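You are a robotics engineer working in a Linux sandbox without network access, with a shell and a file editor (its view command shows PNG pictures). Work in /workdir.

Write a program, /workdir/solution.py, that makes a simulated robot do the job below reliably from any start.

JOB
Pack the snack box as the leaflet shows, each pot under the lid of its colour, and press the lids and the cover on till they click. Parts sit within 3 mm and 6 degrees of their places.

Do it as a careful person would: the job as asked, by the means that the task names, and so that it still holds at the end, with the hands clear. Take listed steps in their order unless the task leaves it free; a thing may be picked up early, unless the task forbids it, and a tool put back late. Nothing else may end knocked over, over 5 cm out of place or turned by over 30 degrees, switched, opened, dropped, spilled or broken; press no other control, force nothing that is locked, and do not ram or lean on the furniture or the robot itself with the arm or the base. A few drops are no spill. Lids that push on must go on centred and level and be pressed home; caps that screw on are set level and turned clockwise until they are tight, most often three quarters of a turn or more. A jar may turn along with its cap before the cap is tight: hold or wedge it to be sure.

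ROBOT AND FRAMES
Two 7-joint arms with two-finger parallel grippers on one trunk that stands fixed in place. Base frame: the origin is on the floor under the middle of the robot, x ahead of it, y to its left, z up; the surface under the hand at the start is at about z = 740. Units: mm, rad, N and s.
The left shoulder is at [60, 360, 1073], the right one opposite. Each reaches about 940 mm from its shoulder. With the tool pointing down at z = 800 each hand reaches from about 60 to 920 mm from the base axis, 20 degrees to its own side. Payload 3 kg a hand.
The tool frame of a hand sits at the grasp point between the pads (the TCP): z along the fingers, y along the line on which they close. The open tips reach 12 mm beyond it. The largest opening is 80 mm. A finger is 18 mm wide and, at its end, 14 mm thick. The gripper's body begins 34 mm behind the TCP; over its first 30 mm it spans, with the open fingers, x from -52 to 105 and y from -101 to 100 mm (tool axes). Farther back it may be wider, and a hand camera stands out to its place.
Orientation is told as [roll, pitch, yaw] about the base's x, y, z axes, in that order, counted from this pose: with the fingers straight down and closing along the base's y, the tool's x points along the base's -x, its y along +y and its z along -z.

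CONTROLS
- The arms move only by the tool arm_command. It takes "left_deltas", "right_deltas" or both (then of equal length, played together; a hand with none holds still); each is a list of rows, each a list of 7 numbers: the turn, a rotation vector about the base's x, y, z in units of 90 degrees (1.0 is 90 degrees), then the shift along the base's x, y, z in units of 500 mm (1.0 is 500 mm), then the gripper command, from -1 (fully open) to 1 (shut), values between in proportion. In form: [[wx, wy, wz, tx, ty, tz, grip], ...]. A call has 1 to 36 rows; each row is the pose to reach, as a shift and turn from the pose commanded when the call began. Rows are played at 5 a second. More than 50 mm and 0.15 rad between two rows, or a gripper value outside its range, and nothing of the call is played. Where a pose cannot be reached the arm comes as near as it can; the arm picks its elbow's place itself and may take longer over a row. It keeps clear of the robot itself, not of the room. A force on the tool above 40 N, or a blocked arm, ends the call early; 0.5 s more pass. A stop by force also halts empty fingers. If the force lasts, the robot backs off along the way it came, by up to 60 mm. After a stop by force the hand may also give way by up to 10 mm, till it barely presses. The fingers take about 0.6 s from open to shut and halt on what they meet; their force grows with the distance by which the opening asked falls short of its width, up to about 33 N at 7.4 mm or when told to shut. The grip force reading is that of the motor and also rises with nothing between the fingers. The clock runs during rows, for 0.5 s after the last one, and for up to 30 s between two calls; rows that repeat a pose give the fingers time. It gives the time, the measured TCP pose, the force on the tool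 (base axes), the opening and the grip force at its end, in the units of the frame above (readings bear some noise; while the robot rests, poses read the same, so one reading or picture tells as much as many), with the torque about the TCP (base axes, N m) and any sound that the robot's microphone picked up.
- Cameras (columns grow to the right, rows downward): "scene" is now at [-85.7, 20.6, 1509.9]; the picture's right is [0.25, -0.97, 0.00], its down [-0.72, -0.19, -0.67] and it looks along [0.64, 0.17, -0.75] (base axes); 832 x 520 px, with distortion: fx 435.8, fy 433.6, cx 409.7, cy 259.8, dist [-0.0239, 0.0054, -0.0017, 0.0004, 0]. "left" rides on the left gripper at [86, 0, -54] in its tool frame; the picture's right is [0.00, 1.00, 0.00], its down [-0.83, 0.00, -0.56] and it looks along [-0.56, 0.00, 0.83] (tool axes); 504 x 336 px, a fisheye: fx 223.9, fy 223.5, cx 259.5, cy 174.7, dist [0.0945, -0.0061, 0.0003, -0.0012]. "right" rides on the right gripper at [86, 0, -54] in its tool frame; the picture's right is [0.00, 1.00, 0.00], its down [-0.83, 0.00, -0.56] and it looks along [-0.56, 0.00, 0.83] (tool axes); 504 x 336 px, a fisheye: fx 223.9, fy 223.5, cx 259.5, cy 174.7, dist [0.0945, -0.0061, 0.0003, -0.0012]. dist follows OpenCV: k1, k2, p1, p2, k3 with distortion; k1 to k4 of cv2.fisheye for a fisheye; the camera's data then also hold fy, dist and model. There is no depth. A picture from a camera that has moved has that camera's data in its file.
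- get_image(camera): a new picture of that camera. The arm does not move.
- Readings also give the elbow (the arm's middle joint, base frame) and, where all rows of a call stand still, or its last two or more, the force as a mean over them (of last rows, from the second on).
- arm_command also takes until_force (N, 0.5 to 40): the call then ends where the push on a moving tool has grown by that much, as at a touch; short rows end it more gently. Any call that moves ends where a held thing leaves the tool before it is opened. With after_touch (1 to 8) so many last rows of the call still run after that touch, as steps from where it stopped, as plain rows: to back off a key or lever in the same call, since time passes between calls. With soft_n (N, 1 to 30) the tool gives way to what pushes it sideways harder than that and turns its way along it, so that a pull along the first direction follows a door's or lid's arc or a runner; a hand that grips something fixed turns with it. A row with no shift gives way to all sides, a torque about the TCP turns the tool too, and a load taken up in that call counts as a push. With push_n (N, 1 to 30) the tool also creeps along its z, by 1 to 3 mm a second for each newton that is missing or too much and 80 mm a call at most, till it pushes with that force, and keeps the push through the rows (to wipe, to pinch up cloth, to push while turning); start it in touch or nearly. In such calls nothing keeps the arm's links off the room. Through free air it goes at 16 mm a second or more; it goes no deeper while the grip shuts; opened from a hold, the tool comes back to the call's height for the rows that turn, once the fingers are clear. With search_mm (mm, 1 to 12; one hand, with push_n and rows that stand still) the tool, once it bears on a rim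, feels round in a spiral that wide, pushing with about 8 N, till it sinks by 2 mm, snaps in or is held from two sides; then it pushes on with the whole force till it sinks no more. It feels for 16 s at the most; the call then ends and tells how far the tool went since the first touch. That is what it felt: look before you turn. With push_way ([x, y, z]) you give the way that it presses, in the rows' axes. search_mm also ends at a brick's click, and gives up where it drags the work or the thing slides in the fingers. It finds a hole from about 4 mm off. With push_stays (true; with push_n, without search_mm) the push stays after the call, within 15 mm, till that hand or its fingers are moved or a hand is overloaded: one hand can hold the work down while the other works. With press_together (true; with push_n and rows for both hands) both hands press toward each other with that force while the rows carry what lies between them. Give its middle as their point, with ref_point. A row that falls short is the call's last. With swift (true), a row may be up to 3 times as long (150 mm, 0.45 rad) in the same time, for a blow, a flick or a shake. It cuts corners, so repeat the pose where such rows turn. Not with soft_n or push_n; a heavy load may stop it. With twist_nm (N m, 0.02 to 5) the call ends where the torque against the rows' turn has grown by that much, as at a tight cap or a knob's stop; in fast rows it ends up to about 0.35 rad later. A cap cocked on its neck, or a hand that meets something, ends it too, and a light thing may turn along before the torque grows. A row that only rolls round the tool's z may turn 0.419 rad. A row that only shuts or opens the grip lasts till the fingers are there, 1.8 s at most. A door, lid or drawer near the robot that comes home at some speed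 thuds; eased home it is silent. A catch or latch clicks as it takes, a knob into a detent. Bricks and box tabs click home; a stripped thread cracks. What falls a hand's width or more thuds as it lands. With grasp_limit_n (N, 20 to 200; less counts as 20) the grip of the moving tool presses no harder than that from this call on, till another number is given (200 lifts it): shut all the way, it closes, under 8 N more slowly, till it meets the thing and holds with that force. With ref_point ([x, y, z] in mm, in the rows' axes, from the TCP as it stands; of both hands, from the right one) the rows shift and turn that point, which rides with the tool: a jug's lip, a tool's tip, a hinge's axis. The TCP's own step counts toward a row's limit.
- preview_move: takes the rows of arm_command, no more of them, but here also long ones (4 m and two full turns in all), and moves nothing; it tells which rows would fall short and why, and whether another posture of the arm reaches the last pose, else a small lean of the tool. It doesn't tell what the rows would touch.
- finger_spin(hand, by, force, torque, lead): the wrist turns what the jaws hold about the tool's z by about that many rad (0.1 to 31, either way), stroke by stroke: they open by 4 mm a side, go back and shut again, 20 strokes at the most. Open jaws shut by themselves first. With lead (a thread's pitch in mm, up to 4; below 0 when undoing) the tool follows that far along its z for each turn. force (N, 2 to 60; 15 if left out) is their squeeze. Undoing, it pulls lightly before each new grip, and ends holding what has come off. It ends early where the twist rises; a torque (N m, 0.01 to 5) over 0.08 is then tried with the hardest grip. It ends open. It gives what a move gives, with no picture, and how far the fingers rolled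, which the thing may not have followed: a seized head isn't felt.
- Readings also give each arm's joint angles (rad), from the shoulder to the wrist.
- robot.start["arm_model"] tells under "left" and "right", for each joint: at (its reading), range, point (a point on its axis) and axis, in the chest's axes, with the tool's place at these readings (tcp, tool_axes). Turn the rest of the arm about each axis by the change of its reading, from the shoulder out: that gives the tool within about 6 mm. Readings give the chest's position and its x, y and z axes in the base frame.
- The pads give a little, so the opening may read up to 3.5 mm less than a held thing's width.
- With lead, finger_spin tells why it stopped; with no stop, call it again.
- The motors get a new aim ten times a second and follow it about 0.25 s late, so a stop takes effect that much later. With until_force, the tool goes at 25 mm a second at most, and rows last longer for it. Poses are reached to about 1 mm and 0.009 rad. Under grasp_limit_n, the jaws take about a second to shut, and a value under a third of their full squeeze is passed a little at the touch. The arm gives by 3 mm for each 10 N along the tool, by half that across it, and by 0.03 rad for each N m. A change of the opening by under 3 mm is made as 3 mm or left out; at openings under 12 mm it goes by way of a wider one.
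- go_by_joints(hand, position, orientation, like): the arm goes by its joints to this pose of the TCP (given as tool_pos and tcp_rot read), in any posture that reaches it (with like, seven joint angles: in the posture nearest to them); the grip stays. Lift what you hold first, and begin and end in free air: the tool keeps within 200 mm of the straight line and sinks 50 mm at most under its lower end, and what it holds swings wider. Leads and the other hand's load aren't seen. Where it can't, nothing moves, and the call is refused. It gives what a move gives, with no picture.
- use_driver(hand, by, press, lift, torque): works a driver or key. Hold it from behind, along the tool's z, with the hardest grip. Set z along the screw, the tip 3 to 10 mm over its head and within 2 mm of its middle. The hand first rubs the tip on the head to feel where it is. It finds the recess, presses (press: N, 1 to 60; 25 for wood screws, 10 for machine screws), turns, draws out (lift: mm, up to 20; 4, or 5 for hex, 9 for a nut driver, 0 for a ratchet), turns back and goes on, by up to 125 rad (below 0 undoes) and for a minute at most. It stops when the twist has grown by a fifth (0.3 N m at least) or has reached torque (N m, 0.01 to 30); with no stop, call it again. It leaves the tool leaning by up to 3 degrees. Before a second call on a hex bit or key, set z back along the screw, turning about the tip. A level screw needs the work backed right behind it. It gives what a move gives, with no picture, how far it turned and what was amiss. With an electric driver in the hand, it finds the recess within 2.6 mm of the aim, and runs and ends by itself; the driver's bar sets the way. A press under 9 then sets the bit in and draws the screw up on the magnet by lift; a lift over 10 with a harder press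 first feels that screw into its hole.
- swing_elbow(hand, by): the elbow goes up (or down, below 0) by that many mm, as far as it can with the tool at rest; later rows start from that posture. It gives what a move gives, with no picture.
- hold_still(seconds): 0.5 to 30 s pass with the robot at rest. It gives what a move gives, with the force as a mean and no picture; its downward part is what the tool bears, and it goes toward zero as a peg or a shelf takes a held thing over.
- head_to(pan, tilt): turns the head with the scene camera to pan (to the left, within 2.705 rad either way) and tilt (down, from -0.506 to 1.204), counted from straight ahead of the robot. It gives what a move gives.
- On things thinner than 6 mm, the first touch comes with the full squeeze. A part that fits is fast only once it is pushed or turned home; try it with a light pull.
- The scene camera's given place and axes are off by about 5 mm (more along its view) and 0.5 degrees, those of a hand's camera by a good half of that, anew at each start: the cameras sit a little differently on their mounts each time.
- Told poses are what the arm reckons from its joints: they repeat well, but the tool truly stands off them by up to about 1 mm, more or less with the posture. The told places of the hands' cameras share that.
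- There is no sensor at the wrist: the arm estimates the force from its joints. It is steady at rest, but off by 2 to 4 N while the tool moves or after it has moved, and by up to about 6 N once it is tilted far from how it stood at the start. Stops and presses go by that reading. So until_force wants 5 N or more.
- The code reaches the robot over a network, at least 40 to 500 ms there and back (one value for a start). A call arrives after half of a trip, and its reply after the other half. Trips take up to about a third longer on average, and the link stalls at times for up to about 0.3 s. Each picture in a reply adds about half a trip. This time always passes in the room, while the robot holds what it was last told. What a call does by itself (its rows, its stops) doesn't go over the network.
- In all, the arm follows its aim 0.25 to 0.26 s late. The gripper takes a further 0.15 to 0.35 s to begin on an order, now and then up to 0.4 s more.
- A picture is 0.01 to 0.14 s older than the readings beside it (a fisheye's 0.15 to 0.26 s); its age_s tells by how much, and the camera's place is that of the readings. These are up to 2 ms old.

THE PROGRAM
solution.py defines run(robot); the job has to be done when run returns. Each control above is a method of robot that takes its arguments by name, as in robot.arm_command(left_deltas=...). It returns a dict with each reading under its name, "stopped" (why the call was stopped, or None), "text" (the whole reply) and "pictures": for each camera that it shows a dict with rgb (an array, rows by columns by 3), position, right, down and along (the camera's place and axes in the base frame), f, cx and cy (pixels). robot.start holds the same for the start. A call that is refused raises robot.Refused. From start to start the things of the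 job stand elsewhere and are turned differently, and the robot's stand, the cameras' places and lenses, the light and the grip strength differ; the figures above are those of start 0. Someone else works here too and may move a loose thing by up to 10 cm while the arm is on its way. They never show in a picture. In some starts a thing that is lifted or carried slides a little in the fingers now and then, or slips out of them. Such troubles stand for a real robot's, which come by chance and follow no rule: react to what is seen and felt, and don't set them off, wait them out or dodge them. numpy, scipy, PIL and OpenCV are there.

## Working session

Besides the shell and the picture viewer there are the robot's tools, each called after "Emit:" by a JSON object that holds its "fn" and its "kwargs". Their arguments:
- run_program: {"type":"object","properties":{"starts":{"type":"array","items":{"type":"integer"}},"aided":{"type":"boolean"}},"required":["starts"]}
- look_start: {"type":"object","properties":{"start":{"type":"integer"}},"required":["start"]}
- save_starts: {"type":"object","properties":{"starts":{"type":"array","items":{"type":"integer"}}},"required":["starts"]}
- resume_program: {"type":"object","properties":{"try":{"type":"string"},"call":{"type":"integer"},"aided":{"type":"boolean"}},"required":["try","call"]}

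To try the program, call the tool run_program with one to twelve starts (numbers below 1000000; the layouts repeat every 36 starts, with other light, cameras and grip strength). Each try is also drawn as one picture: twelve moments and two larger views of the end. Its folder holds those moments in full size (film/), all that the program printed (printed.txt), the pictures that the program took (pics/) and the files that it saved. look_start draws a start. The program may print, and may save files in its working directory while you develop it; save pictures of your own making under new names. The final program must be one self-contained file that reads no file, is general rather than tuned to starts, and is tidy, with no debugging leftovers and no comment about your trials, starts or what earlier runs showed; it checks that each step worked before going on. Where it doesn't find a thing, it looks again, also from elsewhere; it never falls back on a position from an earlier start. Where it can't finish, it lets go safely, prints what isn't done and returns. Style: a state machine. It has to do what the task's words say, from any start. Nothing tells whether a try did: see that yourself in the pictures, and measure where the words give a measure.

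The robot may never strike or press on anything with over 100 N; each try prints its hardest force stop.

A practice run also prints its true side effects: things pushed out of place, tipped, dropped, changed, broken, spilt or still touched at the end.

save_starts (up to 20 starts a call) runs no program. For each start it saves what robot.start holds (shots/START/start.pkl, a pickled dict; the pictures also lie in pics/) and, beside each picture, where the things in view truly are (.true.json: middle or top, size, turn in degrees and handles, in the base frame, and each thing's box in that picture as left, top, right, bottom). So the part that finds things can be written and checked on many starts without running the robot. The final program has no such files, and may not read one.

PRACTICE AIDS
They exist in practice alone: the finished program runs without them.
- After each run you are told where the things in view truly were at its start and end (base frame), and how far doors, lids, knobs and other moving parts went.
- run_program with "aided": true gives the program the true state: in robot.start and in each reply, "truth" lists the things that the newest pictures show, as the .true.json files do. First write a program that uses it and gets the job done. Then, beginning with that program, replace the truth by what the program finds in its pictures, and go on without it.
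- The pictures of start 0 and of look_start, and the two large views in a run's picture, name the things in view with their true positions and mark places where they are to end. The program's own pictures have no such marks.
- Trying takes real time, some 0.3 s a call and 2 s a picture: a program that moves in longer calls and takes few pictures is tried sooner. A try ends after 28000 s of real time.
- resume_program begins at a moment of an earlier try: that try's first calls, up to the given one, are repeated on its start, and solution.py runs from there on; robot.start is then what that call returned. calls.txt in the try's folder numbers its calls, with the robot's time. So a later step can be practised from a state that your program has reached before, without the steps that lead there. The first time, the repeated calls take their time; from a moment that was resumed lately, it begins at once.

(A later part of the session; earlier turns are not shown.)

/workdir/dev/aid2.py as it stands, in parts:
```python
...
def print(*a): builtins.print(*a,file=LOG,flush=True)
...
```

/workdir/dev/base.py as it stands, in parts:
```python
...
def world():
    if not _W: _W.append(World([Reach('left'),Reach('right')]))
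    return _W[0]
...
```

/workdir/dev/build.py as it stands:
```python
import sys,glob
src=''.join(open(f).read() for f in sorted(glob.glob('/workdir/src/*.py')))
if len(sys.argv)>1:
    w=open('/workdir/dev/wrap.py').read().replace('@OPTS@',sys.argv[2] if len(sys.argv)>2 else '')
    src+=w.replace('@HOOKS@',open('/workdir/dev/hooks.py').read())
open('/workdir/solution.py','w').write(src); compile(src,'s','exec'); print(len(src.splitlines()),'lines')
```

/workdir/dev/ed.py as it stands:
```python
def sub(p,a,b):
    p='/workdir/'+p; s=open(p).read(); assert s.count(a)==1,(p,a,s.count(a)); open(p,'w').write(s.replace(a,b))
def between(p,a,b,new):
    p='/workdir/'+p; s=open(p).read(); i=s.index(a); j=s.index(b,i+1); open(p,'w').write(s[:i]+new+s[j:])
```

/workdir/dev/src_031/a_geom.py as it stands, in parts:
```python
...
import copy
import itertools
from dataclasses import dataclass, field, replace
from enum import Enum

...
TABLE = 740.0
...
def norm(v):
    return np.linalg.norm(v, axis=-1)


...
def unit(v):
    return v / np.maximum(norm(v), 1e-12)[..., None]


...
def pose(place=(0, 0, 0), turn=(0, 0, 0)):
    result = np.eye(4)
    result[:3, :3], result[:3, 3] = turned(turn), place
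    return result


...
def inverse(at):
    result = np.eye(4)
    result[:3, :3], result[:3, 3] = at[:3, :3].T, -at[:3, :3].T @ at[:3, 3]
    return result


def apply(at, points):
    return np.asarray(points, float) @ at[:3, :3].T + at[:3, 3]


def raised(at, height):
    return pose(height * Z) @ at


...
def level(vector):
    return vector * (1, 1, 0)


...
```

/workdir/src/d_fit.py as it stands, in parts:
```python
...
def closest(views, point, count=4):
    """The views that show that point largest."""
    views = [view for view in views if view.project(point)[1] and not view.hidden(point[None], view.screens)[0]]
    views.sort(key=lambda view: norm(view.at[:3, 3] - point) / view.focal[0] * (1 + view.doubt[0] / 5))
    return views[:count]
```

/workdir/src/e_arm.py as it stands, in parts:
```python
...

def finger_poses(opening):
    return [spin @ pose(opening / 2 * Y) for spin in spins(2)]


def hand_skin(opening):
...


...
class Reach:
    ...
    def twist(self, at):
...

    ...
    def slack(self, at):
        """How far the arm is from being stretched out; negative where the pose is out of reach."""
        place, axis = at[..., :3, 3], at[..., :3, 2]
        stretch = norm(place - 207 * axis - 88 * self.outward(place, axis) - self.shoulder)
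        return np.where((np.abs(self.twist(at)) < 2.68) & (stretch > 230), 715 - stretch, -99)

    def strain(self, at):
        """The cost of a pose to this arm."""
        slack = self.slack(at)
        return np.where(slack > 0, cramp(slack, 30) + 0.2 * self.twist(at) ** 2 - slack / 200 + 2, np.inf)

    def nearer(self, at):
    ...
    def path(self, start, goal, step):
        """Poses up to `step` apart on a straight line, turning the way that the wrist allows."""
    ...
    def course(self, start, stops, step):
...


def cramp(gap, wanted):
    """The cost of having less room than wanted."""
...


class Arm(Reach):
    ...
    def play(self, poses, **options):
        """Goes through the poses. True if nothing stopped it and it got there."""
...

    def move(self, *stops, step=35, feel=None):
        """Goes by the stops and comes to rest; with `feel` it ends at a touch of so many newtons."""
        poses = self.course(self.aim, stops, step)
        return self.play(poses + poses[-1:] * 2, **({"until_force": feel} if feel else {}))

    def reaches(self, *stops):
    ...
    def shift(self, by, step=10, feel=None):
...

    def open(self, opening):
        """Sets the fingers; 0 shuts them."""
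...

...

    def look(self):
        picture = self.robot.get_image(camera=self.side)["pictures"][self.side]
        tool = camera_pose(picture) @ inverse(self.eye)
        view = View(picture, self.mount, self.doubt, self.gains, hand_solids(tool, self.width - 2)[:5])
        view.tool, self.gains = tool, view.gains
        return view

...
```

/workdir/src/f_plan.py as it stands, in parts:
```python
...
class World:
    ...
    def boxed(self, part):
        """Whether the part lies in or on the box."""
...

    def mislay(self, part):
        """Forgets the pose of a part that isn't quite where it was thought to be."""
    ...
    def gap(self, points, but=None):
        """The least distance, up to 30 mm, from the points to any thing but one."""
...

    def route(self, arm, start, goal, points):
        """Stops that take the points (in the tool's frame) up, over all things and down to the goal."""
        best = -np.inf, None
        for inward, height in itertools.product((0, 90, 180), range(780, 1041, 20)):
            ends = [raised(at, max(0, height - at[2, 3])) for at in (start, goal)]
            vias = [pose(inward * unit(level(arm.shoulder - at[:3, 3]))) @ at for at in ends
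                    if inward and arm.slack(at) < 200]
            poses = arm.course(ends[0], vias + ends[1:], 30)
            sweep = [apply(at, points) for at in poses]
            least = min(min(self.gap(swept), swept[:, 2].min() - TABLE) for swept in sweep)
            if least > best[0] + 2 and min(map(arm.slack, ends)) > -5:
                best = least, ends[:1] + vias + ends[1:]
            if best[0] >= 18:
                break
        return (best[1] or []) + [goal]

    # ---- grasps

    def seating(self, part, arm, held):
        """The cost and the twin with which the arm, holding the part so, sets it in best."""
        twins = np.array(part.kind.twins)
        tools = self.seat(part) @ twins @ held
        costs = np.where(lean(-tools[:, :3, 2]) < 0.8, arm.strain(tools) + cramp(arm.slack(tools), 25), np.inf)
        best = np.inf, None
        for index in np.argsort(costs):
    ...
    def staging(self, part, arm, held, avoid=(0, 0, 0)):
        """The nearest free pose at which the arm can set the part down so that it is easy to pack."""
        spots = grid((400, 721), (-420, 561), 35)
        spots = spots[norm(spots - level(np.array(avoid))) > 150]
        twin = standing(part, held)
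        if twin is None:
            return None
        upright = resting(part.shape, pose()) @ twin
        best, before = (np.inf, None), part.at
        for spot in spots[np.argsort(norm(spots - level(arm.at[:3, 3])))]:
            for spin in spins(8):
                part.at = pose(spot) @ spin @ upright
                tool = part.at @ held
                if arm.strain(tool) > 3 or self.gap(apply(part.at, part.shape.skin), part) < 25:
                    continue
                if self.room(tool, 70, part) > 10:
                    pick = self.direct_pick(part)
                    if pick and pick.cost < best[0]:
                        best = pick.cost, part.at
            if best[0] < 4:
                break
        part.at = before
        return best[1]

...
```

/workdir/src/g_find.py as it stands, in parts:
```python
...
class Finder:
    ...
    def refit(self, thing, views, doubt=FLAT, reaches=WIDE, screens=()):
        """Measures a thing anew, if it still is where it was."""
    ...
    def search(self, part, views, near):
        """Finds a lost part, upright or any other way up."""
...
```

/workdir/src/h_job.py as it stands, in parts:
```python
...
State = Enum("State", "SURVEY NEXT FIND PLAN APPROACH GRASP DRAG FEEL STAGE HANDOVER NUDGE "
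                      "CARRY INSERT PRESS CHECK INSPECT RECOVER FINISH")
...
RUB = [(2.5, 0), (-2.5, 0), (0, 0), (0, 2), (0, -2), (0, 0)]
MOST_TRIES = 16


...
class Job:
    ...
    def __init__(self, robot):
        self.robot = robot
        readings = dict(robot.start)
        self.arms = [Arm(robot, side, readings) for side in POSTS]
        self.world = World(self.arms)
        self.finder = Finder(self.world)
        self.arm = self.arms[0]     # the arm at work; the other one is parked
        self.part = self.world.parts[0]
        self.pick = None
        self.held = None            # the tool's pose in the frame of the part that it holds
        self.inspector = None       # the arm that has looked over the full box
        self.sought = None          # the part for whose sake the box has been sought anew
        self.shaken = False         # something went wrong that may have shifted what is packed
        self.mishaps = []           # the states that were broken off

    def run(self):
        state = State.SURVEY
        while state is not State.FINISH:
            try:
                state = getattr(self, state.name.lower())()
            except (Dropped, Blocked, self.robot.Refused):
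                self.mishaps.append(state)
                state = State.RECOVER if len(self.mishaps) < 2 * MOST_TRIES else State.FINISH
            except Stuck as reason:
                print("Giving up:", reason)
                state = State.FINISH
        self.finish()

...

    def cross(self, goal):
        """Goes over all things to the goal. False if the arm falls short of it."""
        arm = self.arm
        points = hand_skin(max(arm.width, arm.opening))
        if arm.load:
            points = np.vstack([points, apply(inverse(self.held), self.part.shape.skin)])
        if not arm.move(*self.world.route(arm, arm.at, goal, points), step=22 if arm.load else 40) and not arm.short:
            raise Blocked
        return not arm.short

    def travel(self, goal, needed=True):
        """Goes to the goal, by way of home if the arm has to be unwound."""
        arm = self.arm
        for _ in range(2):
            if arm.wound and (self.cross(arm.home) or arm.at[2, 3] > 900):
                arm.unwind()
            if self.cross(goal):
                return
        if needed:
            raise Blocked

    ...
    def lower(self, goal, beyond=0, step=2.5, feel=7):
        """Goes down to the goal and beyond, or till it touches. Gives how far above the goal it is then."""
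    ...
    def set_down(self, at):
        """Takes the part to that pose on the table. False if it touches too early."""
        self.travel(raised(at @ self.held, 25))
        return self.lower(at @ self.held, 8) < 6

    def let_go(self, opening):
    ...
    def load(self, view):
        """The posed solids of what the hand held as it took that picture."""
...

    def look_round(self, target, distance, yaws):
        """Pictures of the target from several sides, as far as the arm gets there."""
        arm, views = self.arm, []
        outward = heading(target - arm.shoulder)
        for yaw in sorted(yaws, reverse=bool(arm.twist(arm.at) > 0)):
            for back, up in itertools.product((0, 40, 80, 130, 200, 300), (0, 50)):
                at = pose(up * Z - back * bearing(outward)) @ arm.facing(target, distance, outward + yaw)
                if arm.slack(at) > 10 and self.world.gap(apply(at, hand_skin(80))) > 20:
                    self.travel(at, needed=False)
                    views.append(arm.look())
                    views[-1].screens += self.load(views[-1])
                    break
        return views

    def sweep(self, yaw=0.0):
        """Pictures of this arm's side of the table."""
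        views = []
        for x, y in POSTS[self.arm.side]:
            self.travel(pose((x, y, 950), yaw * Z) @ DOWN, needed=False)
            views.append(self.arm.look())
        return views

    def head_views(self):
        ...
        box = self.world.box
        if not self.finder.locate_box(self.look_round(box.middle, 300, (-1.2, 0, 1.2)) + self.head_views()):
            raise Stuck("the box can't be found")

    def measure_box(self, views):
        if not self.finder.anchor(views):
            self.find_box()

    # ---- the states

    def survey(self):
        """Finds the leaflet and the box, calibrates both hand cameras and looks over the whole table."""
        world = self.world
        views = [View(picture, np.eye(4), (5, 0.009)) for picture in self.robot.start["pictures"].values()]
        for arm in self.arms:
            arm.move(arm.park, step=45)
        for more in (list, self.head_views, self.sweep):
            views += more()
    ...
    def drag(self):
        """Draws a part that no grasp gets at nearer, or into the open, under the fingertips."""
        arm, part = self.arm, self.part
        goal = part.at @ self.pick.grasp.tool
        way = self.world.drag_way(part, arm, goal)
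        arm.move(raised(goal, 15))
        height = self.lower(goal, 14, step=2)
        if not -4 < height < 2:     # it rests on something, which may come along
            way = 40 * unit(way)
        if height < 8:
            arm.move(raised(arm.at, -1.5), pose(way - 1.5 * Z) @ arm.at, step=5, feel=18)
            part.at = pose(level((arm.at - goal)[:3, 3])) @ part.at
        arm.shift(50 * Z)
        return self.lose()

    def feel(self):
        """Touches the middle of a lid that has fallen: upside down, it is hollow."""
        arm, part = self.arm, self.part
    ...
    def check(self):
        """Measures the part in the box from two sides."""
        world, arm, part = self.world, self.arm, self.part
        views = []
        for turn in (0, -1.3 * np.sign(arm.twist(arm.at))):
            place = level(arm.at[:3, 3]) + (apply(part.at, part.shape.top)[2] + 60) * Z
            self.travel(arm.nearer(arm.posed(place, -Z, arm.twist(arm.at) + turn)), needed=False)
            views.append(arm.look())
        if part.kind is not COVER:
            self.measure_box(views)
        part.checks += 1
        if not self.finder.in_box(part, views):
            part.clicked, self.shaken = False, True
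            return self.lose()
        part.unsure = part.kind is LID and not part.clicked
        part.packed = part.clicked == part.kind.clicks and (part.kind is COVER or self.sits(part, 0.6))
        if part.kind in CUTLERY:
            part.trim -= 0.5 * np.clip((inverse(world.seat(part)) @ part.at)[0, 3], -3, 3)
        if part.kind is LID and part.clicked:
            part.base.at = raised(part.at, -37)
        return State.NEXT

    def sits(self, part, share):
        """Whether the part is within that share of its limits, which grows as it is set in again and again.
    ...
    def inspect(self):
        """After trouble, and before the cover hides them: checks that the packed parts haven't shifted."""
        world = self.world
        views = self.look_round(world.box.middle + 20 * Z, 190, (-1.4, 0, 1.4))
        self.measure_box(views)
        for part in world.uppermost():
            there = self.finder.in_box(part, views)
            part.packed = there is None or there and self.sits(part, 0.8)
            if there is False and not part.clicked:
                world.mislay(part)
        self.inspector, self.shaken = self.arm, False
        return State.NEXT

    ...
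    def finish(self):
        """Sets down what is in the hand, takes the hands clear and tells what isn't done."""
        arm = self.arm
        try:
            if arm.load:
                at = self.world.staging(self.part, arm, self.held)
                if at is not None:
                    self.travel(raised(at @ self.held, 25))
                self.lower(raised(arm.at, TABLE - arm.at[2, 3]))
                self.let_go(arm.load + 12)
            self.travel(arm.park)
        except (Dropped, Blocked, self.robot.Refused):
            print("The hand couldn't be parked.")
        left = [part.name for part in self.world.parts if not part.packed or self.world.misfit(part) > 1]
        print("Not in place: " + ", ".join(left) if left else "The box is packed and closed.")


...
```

```bash
cd /workdir; python3 - <<'EOF'
exec(open('/workdir/dev/ed.py').read())
sub('src/a_geom.py','''import itertools
''','''import itertools
from contextlib import suppress
''')
# route: never a blind straight line
between('src/f_plan.py','''    def route(self, arm''','''    # ---- grasps''','''    def route(self, arm, start, goal, points):
        """Stops that take the points (in the tool's frame) up, over all things and down to the goal.
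        A clear way that the arm may fall short of is better than one that meets something."""
        best = -np.inf, None
        for inward, height in itertools.product((0, 90, 180), range(780, 1041, 20)):
            ends = [raised(at, max(0, height - at[2, 3])) for at in (start, goal)]
            vias = [pose(inward * unit(level(arm.shoulder - at[:3, 3]))) @ at for at in ends
                    if inward and 0 < arm.slack(at) + 50 < 250]
            sweep = [apply(at, points) for at in arm.course(ends[0], vias + ends[1:], 30)]
            least = min(min(self.gap(swept), swept[:, 2].min() - TABLE, 20) for swept in sweep)
            merit = least - 15 * (min(map(arm.slack, ends)) < -5)
            if merit > best[0] + 2:
                best = merit, ends[:1] + vias + ends[1:]
            if best[0] >= 16:
                break
        return best[1] + [goal]

''')
sub('src/f_plan.py','''                if arm.strain(tool) > 3 or self.gap(apply(part.at, part.shape.skin), part) < 25:
''','''                strain = max(arm.strain(tool), arm.strain(raised(tool, 90)))
                if strain > 3 or self.gap(apply(part.at, part.shape.skin), part) < 25:
''')
sub('src/e_arm.py','''        """The cost of a pose to this arm."""
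        slack = self.slack(at)
        return np.where(slack > 0, cramp(slack, 30) + 0.2 * self.twist(at) ** 2 - slack / 200 + 2, np.inf)
''','''        """The cost of a pose to this arm, which is high where it is stretched out, folded up or twisted."""
        slack = self.slack(at)
        cost = cramp(slack, 30) + cramp(LONGEST - SHORTEST - slack, 70) + 0.2 * self.twist(at) ** 2 - slack / 200 + 2
        return np.where(slack > 0, cost, np.inf)
''')
sub('src/e_arm.py','''(stretch > 230), 715 - stretch, -99)''','''(stretch > SHORTEST), LONGEST - stretch, -99)''')
sub('src/e_arm.py','''

def finger_poses(''','''SHORTEST, LONGEST = 230, 715                # from shoulder to wrist


def finger_poses(''')
sub('src/e_arm.py','''    def move(self, *stops, step=35, feel=None):
        """Goes by the stops and comes to rest; with `feel` it ends at a touch of so many newtons."""
        poses = self.course(self.aim, stops, step)
        return self.play(poses + poses[-1:] * 2, **({"until_force": feel} if feel else {}))
''','''    def move(self, *stops, step=35, feel=None, points=None):
        """Goes by the stops and comes to rest; with `feel` it ends at a touch of so many newtons.
        It sinks slowly wherever any of the `points` (in the tool's frame) are as low as the things."""
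        poses = [self.aim]
        for at in self.course(self.aim, stops, step):
            way = (at - poses[-1])[:3, 3]
            low = points is not None and apply(at, points)[:, 2].min() < TABLE + 95
            poses += self.path(poses[-1], at, 7 * norm(way) / -way[2]) if low and way[2] < -7 else [at]
        return self.play(poses[1:] + poses[-1:] * 2, **({"until_force": feel} if feel else {}))
''')
between('src/h_job.py','''    def cross(self, goal):''','''    def travel(self''','''    def cross(self, goal):
        """Goes over all things to the goal, feeling its way once there has been a bump.
        False if the arm falls short of it."""
        arm = self.arm
        points = hand_skin(max(arm.width, arm.opening))
        if arm.load:
            points = np.vstack([points, apply(inverse(self.held), self.part.shape.skin)])
        stops = self.world.route(arm, arm.at, goal, points)
        there = arm.move(*stops, step=22 if arm.load else 40, feel=15 if self.bumps else None, points=points)
        if not there and not arm.short:
            self.bumps += 1
            raise Blocked
        return there

''')
sub('src/h_job.py','''        self.mishaps = []           # the states that were broken off
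''','''        self.mishaps = []           # the states that were broken off
        self.bumps = 0              # how often an arm has met something on its way
''')
sub('src/h_job.py','''                state = State.RECOVER if len(self.mishaps) < 2 * MOST_TRIES else State.FINISH
''','''                hopeless = len(self.mishaps) > 2 * MOST_TRIES or self.bumps > MOST_BUMPS
                state = State.FINISH if hopeless else State.RECOVER
''')
sub('src/h_job.py','''MOST_TRIES = 16
''','''MOST_TRIES, MOST_BUMPS = 16, 5
''')
sub('src/h_job.py','''        self.travel(raised(at @ self.held, 25))
        return self.lower(at @ self.held, 8) < 6
''','''        self.travel(raised(at @ self.held, 50))
        return self.lower(at @ self.held, 8) < 6
''')
sub('src/h_job.py','''                    views.append(arm.look())
                    views[-1].screens += self.load(views[-1])
''','''                    views.append(self.look())
''')
sub('src/h_job.py','''    def look_round(self''','''    def look(self):
        view = self.arm.look()
        view.screens += self.load(view)
        return view

    def look_round(self''')
sub('src/h_job.py','''            views.append(self.arm.look())
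        return views
''','''            views.append(self.look())
        return views
''')
sub('src/h_job.py','''    # ---- the states
''','''    def find_pushed(self):
        """Finds anew those loose parts that are no longer where they were."""
        views = self.sweep()
        for part in self.world.parts:
            if part.at is not None and not part.packed and not self.world.boxed(part):
                if self.finder.refit(part, closest(views, part.middle)).absent:
                    self.world.mislay(part)
                    self.finder.search(part, views, None)

    # ---- the states
''')
sub('src/h_job.py','''        arm.shift(50 * Z)
        if arm.load:
            return self.mishaps''','''        arm.shift(50 * Z)
        if self.bumps and self.pick:
            self.find_pushed()
        if arm.load:
            return self.mishaps''')
between('src/h_job.py','''        arm = self.arm
        try:
            if arm.load:''','''        left = [part.name''','''        arm, troubles = self.arm, (Dropped, Blocked, self.robot.Refused)
        with suppress(*troubles):
            at = self.world.staging(self.part, arm, self.held) if arm.load else None
            if at is not None:
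                self.travel(raised(at @ self.held, 50))
        with suppress(*troubles):
            if arm.load:
                self.lower(raised(arm.at, TABLE - arm.at[2, 3]))
                self.let_go(arm.load + 12)
        try:
            self.travel(arm.park)
        except troubles:
            print("The hand couldn't be parked.")
''')
sub('src/h_job.py','self.sits(part, 0.6)','self.sits(part, 0.55)')
sub('src/h_job.py','self.sits(part, 0.8)','self.sits(part, 0.7)')
EOF
grep -n 'mishaps\[-1\]' src/h_job.py; awk 'length>120{print FILENAME":"FNR": "length}' src/*.py
```

```text
536:            return self.mishaps[-1] if self.mishaps[-1] in (State.STAGE, State.HANDOVER) else State.CARRY
```

```bash
cd /workdir && ls src dev && wc -l src/*.py && cat dev/hooks.py | head && python3 dev/build.py dev && python3 -c "import ast;ast.parse(open('solution.py').read())"
```

```text
dev:
aid1.py
aid2.py
ba.py
base.py
build.py
cal6.npy
cal6.py
cam.py
col.py
core0.py
crop.py
ed.py
ends.py
hook_drop.py
hooks.py
last.py
lay.py
leaf.py
leaflets.pkl
lib0.py
m6.py
mounts.pkl
plan36.py
shapes.json
shapes0.py
showlog.py
slips.py
solution_030.py
solution_036.py
src_031
stats.py
sum.py
t.py
t2.py
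t20.py
t21.py
t22.py
t23.py
t24.py
t25.py
t26.py
t3.py
t30.py
t31.py
t32.py
t33.py
t4.py
t5.py
t6.py
t7.py
t_b.py
t_box.py
t_pick.py
t_v.py
t_white.py
tile.py
wrap.py

src:
a_geom.py
b_parts.py
c_view.py
d_fit.py
e_arm.py
f_plan.py
g_find.py
h_job.py
  171 src/a_geom.py
  183 src/b_parts.py
  176 src/c_view.py
  155 src/d_fit.py
  233 src/e_arm.py
  341 src/f_plan.py
  187 src/g_find.py
  565 src/h_job.py
 2011 total
2099 lines
```

```bash
cd /workdir && cat src/h_job.py
```

```text
# ---------------------------------------------------------------- the job

State = Enum("State", "SURVEY NEXT FIND PLAN APPROACH GRASP DRAG FEEL STAGE HANDOVER NUDGE "
                      "CARRY INSERT PRESS CHECK INSPECT RECOVER FINISH")
POSTS = {"left": [(430, 480), (720, 480), (720, 170), (430, 170)],
         "right": [(430, -340), (720, -340), (720, -60), (430, -60)]}
RETRIES = [(0, 0), (0, 1.3), (0, -1.3), (1.5, 1.3), (-1.5, -1.3)]
RUB = [(2.5, 0), (-2.5, 0), (0, 0), (0, 2), (0, -2), (0, 0)]
MOST_TRIES, MOST_BUMPS = 16, 5


class Blocked(Exception):
    """The arm met something where the way seemed free."""


class Stuck(Exception):
    """The job can't be finished."""


class Job:
    """The state machine: each state is the method of its name and returns the next state."""

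    def __init__(self, robot):
        self.robot = robot
        readings = dict(robot.start)
        self.arms = [Arm(robot, side, readings) for side in POSTS]
        self.world = World(self.arms)
        self.finder = Finder(self.world)
        self.arm = self.arms[0]     # the arm at work; the other one is parked
        self.part = self.world.parts[0]
        self.pick = None
        self.held = None            # the tool's pose in the frame of the part that it holds
        self.inspector = None       # the arm that has looked over the full box
        self.sought = None          # the part for whose sake the box has been sought anew
        self.shaken = False         # something went wrong that may have shifted what is packed
        self.mishaps = []           # the states that were broken off
        self.bumps = 0              # how often an arm has met something on its way

    def run(self):
        state = State.SURVEY
        while state is not State.FINISH:
            try:
                state = getattr(self, state.name.lower())()
            except (Dropped, Blocked, self.robot.Refused):
                self.mishaps.append(state)
                hopeless = len(self.mishaps) > 2 * MOST_TRIES or self.bumps > MOST_BUMPS
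                state = State.FINISH if hopeless else State.RECOVER
            except Stuck as reason:
                print("Giving up:", reason)
                state = State.FINISH
        self.finish()

    # ---- moving and looking

    def cross(self, goal):
        """Goes over all things to the goal, feeling its way once there has been a bump.
        False if the arm falls short of it."""
        arm = self.arm
        points = hand_skin(max(arm.width, arm.opening))
        if arm.load:
            points = np.vstack([points, apply(inverse(self.held), self.part.shape.skin)])
        stops = self.world.route(arm, arm.at, goal, points)
        there = arm.move(*stops, step=22 if arm.load else 40, feel=15 if self.bumps else None, points=points)
        if not there and not arm.short:
            self.bumps += 1
            raise Blocked
        return there

    def travel(self, goal, needed=True):
        """Goes to the goal, by way of home if the arm has to be unwound."""
        arm = self.arm
        for _ in range(2):
            if arm.wound and (self.cross(arm.home) or arm.at[2, 3] > 900):
                arm.unwind()
            if self.cross(goal):
                return
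        if needed:
            raise Blocked

    def use(self, arm):
        if arm is not self.arm:
            self.travel(self.arm.park)
            self.arm = arm

    def use_nearest(self, place):
        self.use(min(self.arms, key=lambda arm: norm(arm.shoulder - place) - 100 * (arm is self.arm)))

    def lower(self, goal, beyond=0, step=2.5, feel=7):
        """Goes down to the goal and beyond, or till it touches. Gives how far above the goal it is then."""
        self.arm.move(raised(goal, -beyond), step=step, feel=feel)
        return (self.arm.at - goal)[2, 3]

    def ease_in(self, goal, seat):
        """Lowers the part into its seat; where it catches, rubs it lightly to and fro, so that it drops in."""
        arm = self.arm
        for rubs_left in (4, 3, 2, 1, 0):
            height = self.lower(goal, 7, step=1.6)
            goal = pose(level((arm.aim - goal)[:3, 3])) @ goal
            if height < 10 and self.part.kind is DIVIDER:
                return self.lower(goal, 14, feel=16) < 6
            if height < 10 or self.part.kind.entry < 10:
                return True
            if rubs_left:
                arm.move(*[pose(seat[:3, :3] @ (*way, -0.7)) @ arm.aim for way in RUB], step=0.7)
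        return False

    def centre(self, seat):
        """Draws a pot to the middle of its cell by the lid that has been set on it."""
        middle = self.world.box.at @ self.part.seat
        self.arm.shift(level((middle - seat)[:3, 3]) + 1.5 * Z, step=1)
        return middle

    def set_down(self, at):
        """Takes the part to that pose on the table. False if it touches too early."""
        self.travel(raised(at @ self.held, 50))
        return self.lower(at @ self.held, 8) < 6

    def let_go(self, opening):
        self.arm.open(opening)
        self.arm.shift(40 * Z)

    def load(self, view):
        """The posed solids of what the hand held as it took that picture."""
        return [(solid, view.tool @ inverse(self.held)) for solid in self.part.shape.bulk] if self.arm.load else []

    def look(self):
        view = self.arm.look()
        view.screens += self.load(view)
        return view

    def look_round(self, target, distance, yaws):
        """Pictures of the target from several sides, as far as the arm gets there."""
        arm, views = self.arm, []
        outward = heading(target - arm.shoulder)
        for yaw in sorted(yaws, reverse=bool(arm.twist(arm.at) > 0)):
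            for back, up in itertools.product((0, 40, 80, 130, 200, 300), (0, 50)):
                at = pose(up * Z - back * bearing(outward)) @ arm.facing(target, distance, outward + yaw)
                if arm.slack(at) > 10 and self.world.gap(apply(at, hand_skin(80))) > 20:
                    self.travel(at, needed=False)
                    views.append(self.look())
                    break
        return views

    def sweep(self, yaw=0.0):
        """Pictures of this arm's side of the table."""
        views = []
        for x, y in POSTS[self.arm.side]:
            self.travel(pose((x, y, 950), yaw * Z) @ DOWN, needed=False)
            views.append(self.look())
        return views

    def head_views(self):
        views = []
        for pan in (-0.3, 0.5, 0.1):
            self.robot.head_to(pan=pan, tilt=0.8)
            views.append(View(self.robot.get_image(camera="scene")["pictures"]["scene"], np.eye(4), (5, 0.009)))
        return views

    def calibrate(self):
        """Finds from pictures of the box how this arm's camera truly sits on its mount."""
        arm, box = self.arm, self.world.box
        views = (self.look_round(box.middle, 260, (-1.5, 0, 1.5))
                 + self.look_round(box.middle, 185, (-1.5, -0.5, 1.5)))
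        for view in views:
            view.doubt = np.repeat((0.4, 0.002), 3)
        result = self.finder.fit(box, box.at, views, reaches=(24,) + WIDE + (2,), calibrate=True)
        if result.good:
            box.at = result.at
            arm.mount, arm.doubt = arm.mount @ result.mount, (0.4, 0.002)
            for view, camera in zip(views, result.cameras):
                view.at = camera
        return views if result.good else []

    def glance(self, reaches):
        """Measures the part under the hand."""
        part, views = self.part, [self.arm.look()]
        if part.clicked and reaches is WIDE:
            self.finder.anchor(views)
        doubt = EDGE_ON if part.kind is DIVIDER and abs(part.at[2, 2]) > 0.9 else FLAT
        return self.finder.refit(part, views, doubt, reaches)

    def lose(self):
        """The part isn't quite where it was thought to be."""
        if self.part.clicked:
            return State.CHECK
        self.world.mislay(self.part)
        return State.FIND

    def find_box(self):
        box = self.world.box
        if not self.finder.locate_box(self.look_round(box.middle, 300, (-1.2, 0, 1.2)) + self.head_views()):
            raise Stuck("the box can't be found")

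    def measure_box(self, views):
        if not self.finder.anchor(views):
            self.find_box()

    def find_pushed(self):
        """Finds anew those loose parts that are no longer where they were."""
        views = self.sweep()
        for part in self.world.parts:
            if part.at is not None and not part.packed and not self.world.boxed(part):
                if self.finder.refit(part, closest(views, part.middle)).absent:
                    self.world.mislay(part)
                    self.finder.search(part, views, None)

    # ---- the states

    def survey(self):
        """Finds the leaflet and the box, calibrates both hand cameras and looks over the whole table."""
        world = self.world
        views = [View(picture, np.eye(4), (5, 0.009)) for picture in self.robot.start["pictures"].values()]
        for arm in self.arms:
            arm.move(arm.park, step=45)
        for more in (list, self.head_views, self.sweep):
            views += more()
            if world.leaflet.at is None:
                world.leaflet.at = find_leaflet(views)
            if self.finder.locate_box(views) and world.leaflet.at is not None:
                break
        if world.box.at is None:
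            raise Stuck("the box can't be found")
        views = []
        for arm in self.arms[::-1]:
            self.use(arm)
            seen = self.calibrate()
            if not seen:
                self.find_box()
                seen = self.calibrate()
            views += seen + self.sweep()
        world.box.at = max((world.box.at @ spin for spin in spins(2)), key=lambda at: bay_contrast(at, views))
        if world.leaflet.at is not None:
            self.finder.refit(world.leaflet, views, (10, 10, 0.3, 0.002, 0.002, 0.05), NARROW)
        self.finder.locate_all(views)
        if any(part.at is None for part in world.parts):
            for arm in self.arms:
                self.use(arm)
                views += self.sweep(-0.9 * arm.sign)
            self.finder.locate_all(views)
        return State.NEXT

    def next(self):
        """Takes up the first part on the leaflet that isn't packed."""
        self.part = next((part for part in self.world.parts if not part.packed), None)
        if self.part is None:
            return State.FINISH
        return State.FIND if self.part.at is None else State.PLAN

    def find(self):
        """Looks for the part round where it was, then all over the table, and for any way that it may lie."""
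        part, views = self.part, []
        for yaw in (None, 0, -0.9):
            if yaw is not None:
                for arm in (self.arm, self.world.other(self.arm)):
                    self.use(arm)
                    views += self.sweep(yaw * arm.sign)
            elif part.hint is not None:
                views += self.look_round(part.hint, 270, (-1.3, 0, 1.3))
            self.finder.search(part, views, part.hint if yaw is None else None)
            if part.at is not None and part.tumbled:
                near = part.middle
                self.use_nearest(near)
                close = self.look_round(near, 190, (-1.4, 0, 1.4))
                if part.kind is not COVER and self.world.boxed(part):
                    self.measure_box(close)
                self.finder.locate(part, close, near)
            if part.at is not None:
                return State.PLAN
        if part.blends:
            raise Stuck(f"the {part.name} can't be found")
        part.blends = True
        return State.FIND

    def plan(self):
        """Chooses the arm and the grasp. A part that is within its limits is left there if it is hard to get at."""
        world, part = self.world, self.part
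        if self.shaken and world.uppermost() and not world.boxed(part):
            self.use_nearest(world.box.middle)
            return State.INSPECT
        part.tries += 1
        pick = world.pick(part) if part.tries <= MOST_TRIES else None
        misfit = world.misfit(part) if part.clicked == part.kind.clicks else np.inf
        if pick is None or misfit < 1 and (pick.aim is not Aim.PACK or part.checks > 5):
            if misfit > 2:
                raise Stuck(f"the {part.name} can't be put in its place")
            part.packed, part.leeway = True, misfit + 0.2
            return State.NEXT
        self.pick = pick
        self.use(pick.arm)
        if part.kind is COVER and pick.aim is Aim.PACK and self.inspector is not self.arm and not world.boxed(part):
            return State.INSPECT
        return State.APPROACH

    def approach(self):
        """Goes over the part and makes sure that it is still there."""
        arm, part = self.arm, self.part
        arm.opening = self.pick.opening
        planned = part.at @ self.pick.grasp.tool
        self.travel(raised(planned, 60))
        if not self.glance(WIDE).good:
            return self.lose()
        if norm((part.at @ self.pick.grasp.tool - planned)[:3, 3]) > 5:
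            return State.PLAN
        return {Aim.DRAG: State.DRAG, Aim.FEEL: State.FEEL}.get(self.pick.aim, State.GRASP)

    def grasp(self):
        """Brings the fingers round the part, looks once more, shuts them and checks the width."""
        arm, part, grasp = self.arm, self.part, self.pick.grasp
        goal = part.at @ grasp.tool
        arm.move(raised(goal, 50))
        landed = self.lower(goal, step=5) > 2 and self.lower(goal) > 2
        if landed or self.glance(NARROW).absent:
            part.bumps += [goal] * int(landed)
            arm.shift(60 * Z)
            return self.lose()
        goal = part.at @ grasp.tool
        arm.move(goal, step=10)
        self.held = grasp.held @ pose((inverse(goal) @ arm.at)[:3, 3] * (1, 0, 1))
        arm.open(0)
        if not grasp.width - min(5, grasp.width / 2) < arm.width < grasp.width + 2:
            self.let_go(self.pick.opening)
            return self.lose()
        arm.load = arm.width
        if part.kind is not COVER:
            self.inspector = None
        if part.clicked:
            return State.NUDGE
        part.at, part.bumps, part.blends = None, [], False
        arm.shift(20 * Z, step=6)
        return {Aim.PACK: State.CARRY, Aim.STAGE: State.STAGE, Aim.PASS: State.HANDOVER}[self.pick.aim]

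    def drag(self):
        """Draws a part that no grasp gets at nearer, or into the open, under the fingertips."""
        arm, part = self.arm, self.part
        goal = part.at @ self.pick.grasp.tool
        way = self.world.drag_way(part, arm, goal)
        arm.move(raised(goal, 15))
        height = self.lower(goal, 14, step=2)
        if not -4 < height < 2:     # it rests on something, which may come along
            way = 40 * unit(way)
        if height < 8:
            arm.move(raised(arm.at, -1.5), pose(way - 1.5 * Z) @ arm.at, step=5, feel=18)
            part.at = pose(level((arm.at - goal)[:3, 3])) @ part.at
        arm.shift(50 * Z)
        return self.lose()

    def feel(self):
        """Touches the middle of a lid that has fallen: upside down, it is hollow."""
        arm, part = self.arm, self.part
        goal = part.at @ self.pick.grasp.tool
        arm.move(raised(goal, 15))
        hollow = self.lower(goal, 6, step=1.6) < -4.5
        arm.shift(50 * Z)
        if hollow == (part.at[2, 2] > 0):
            part.at = part.at @ part.shape.over
        part.tumbled, part.unsure = hollow, False
        return State.PLAN

    def stage(self):
        """Sets the part down upright where it is easy to pack; elsewhere if something unseen lies there."""
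        arm, part = self.arm, self.part
        at = self.world.staging(part, arm, self.held)
        if at is None:
            return State.HANDOVER
        if not self.set_down(at):
            second = self.world.staging(part, arm, self.held, at[:3, 3])
            if second is not None:
                at = second
                arm.shift(30 * Z)
                self.set_down(at)
        self.let_go(arm.load + 18)
        part.at, part.tumbled = at, part.kind is DIVIDER or part.unsure
        return self.lose()

    def handover(self):
        """The other hand takes the part in mid-air, with a grasp that is good for packing."""
        world, part, giver = self.world, self.part, self.arm
        taker = world.other(giver)
        part.tries += 1
        grasp = world.partner(part, taker, self.held, giver.load) if part.tries <= MOST_TRIES else None
        self.travel(giver.middle)
        for at in world.meetings(giver, self.held, grasp.held)[:20] if grasp else ():
            goal = at @ grasp.held
            if (giver.reaches(at @ self.held) and giver.move(at @ self.held, step=25)
                    and taker.reaches(backed(goal, 90), goal)):
                break
        else:
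            raise Stuck(f"the {part.name} can't be turned upright")
        taker.opening = grasp.openings[1]
        if not taker.move(backed(goal, 90), backed(goal, 40)):
            raise Blocked
        part.at = giver.at @ inverse(self.held)
        self.finder.refit(part, [taker.look()], (3, 3, 3, 0.05, 0.05, 0.05), screens=hand_solids(giver.at, giver.width))
        goal, part.at = part.at @ grasp.held, None
        taker.move(backed(goal, 30))
        taker.move(goal, step=4, feel=8)
        taker.open(0)
        if abs(taker.width - grasp.width) > min(5, grasp.width / 2):
            raise Blocked
        giver.open(giver.load + 14)
        taker.load, self.held, self.arm = taker.width, grasp.held, taker
        giver.withdraw()
        taker.move(taker.middle, step=25)
        return State.CARRY if part.kind is DIVIDER else State.STAGE

    def nudge(self):
        """Shifts a closed pot to the middle of its cell."""
        arm, part = self.arm, self.part
        seat = self.world.seat(part)
        goal = seat @ pose(turn=heading((inverse(seat) @ part.at)[:3, 0]) * Z) @ self.held
        arm.shift(3 * Z)
        arm.move(raised(goal, 3), step=10)
        self.lower(goal, 5)
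        self.let_go(part.kind.release)
        part.at = seat
        return State.CHECK

    def carry(self):
        """Takes the part over its seat."""
        part = self.part
        twin = self.world.seating(part, self.arm, self.held)[1]
        if twin is None or part.kind is COVER and self.shaken:
            return State.STAGE
        self.held = twin @ self.held
        self.travel(raised(self.world.seat(part) @ self.held, part.kind.hover))
        return State.INSERT

    def insert(self):
        """Aims by a picture of the part over the box and lowers it; where it catches, lifts it and aims anew."""
        world, arm, part, kind = self.world, self.arm, self.part, self.part.kind
        arm.clicked = False
        gripped, doubts = self.held, (HELD, SAGGED, SWUNG)
        for offset in RETRIES:
            view = arm.look()
            self.held, sure = self.finder.in_hand(part, gripped, view, doubts)
            if SAGGED in doubts:
                gripped, doubts = self.held, (HELD, TIPPED, SWUNG)
            if sure < (0.72 if kind is DIVIDER and part.tries < 3 else 0.25):
                break
            load = self.load(view)
            if kind is not COVER and not self.finder.anchor([view], load) and self.sought is not part:
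                self.find_box()
                self.sought = part
                return State.CARRY
            if part.base:
                below = self.finder.refit(part.base, [view], BELOW if kind is LID else FIXED, NARROW, load)
                if below.absent and part.tries < 4:
                    break
            seat = world.seat(part)
            goal = seat @ pose(np.append(offset, 0) + part.trim * X) @ self.held
            arm.move(raised(goal, kind.entry + 8), step=10)
            if self.ease_in(goal, seat):
                if kind is LID:
                    seat = self.centre(seat)
                self.let_go(kind.release)
                part.at, part.tumbled = seat, False
                return State.PRESS if kind.clicks else State.CHECK
            arm.shift((raised(goal, kind.hover) - arm.at)[2, 3] * Z)
        self.shaken = True
        return State.STAGE

    def press(self):
        """Presses on the middle with the shut fingertips, step by step till it clicks."""
        arm, part = self.arm, self.part
        if not arm.clicked:
            goal = pose(apply(part.at, part.shape.top) + 12 * Z - arm.at[:3, 3]) @ arm.at
            inward = unit(level(arm.shoulder - goal[:3, 3]))
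            arm.open(0)
            arm.move(raised(goal, 10), step=10)
            self.lower(goal, 5, step=2)
            start, pushed = arm.force[2], np.zeros(3)
            for _ in range(12):
                depth = 2.5 if arm.force[2] - start < 30 else 6
                step = depth * (0.25 * inward - Z) + 0.5 * level((goal - arm.at)[:3, 3])
                if arm.clicked or not arm.shift(step):
                    break
                pushed += step
            arm.move(pose(-pushed) @ arm.at, pose(40 * Z - pushed) @ arm.at, step=6)
        part.clicked = arm.clicked
        return State.CHECK

    def check(self):
        """Measures the part in the box from two sides."""
        world, arm, part = self.world, self.arm, self.part
        views = []
        for turn in (0, -1.3 * np.sign(arm.twist(arm.at))):
            place = level(arm.at[:3, 3]) + (apply(part.at, part.shape.top)[2] + 60) * Z
            self.travel(arm.nearer(arm.posed(place, -Z, arm.twist(arm.at) + turn)), needed=False)
            views.append(arm.look())
        if part.kind is not COVER:
            self.measure_box(views)
        part.checks += 1
        if not self.finder.in_box(part, views):
            part.clicked, self.shaken = False, True
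            return self.lose()
        part.unsure = part.kind is LID and not part.clicked
        part.packed = part.clicked == part.kind.clicks and (part.kind is COVER or self.sits(part, 0.55))
        if part.kind in CUTLERY:
            part.trim -= 0.5 * np.clip((inverse(world.seat(part)) @ part.at)[0, 3], -3, 3)
        if part.kind is LID and part.clicked:
            part.base.at = raised(part.at, -37)
        return State.NEXT

    def sits(self, part, share):
        """Whether the part is within that share of its limits, which grows as it is set in again and again.
        An open pot may be farther off, since it is centred once it has its lid."""
        share = 1.3 if part.kind is POT else min(1, share + 0.05 * (part.checks - 1))
        return self.world.misfit(part) < max(share, part.leeway)

    def inspect(self):
        """After trouble, and before the cover hides them: checks that the packed parts haven't shifted."""
        world = self.world
        views = self.look_round(world.box.middle + 20 * Z, 190, (-1.4, 0, 1.4))
        self.measure_box(views)
        for part in world.uppermost():
            there = self.finder.in_box(part, views)
            part.packed = there is None or there and self.sits(part, 0.7)
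            if there is False and not part.clicked:
                world.mislay(part)
        self.inspector, self.shaken = self.arm, False
        return State.NEXT

    def recover(self):
        """After a drop or a bump: rises, and goes on with what is in the hand or looks for it."""
        arm, part, other = self.arm, self.part, self.world.other(self.arm)
        where, self.shaken = arm.at[:3, 3], True
        if norm((other.at - other.park)[:3, 3]) > 20:
            other.open(80)
            other.withdraw()
        arm.shift(50 * Z)
        if self.bumps and self.pick:
            self.find_pushed()
        if arm.load:
            return self.mishaps[-1] if self.mishaps[-1] in (State.STAGE, State.HANDOVER) else State.CARRY
        if self.pick is None:
            return State.SURVEY
        arm.open(80)
        if part.at is not None:
            return self.lose()
        part.hint, part.tumbled = level(where) + (TABLE + 15) * Z, True
        return State.FIND

    def finish(self):
        """Sets down what is in the hand, takes the hands clear and tells what isn't done."""
        arm, troubles = self.arm, (Dropped, Blocked, self.robot.Refused)
        with suppress(*troubles):
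            at = self.world.staging(self.part, arm, self.held) if arm.load else None
            if at is not None:
                self.travel(raised(at @ self.held, 50))
        with suppress(*troubles):
            if arm.load:
                self.lower(raised(arm.at, TABLE - arm.at[2, 3]))
                self.let_go(arm.load + 12)
        try:
            self.travel(arm.park)
        except troubles:
            print("The hand couldn't be parked.")
        left = [part.name for part in self.world.parts if not part.packed or self.world.misfit(part) > 1]
        print("Not in place: " + ", ".join(left) if left else "The box is packed and closed.")


def run(robot):
    Job(robot).run()
```

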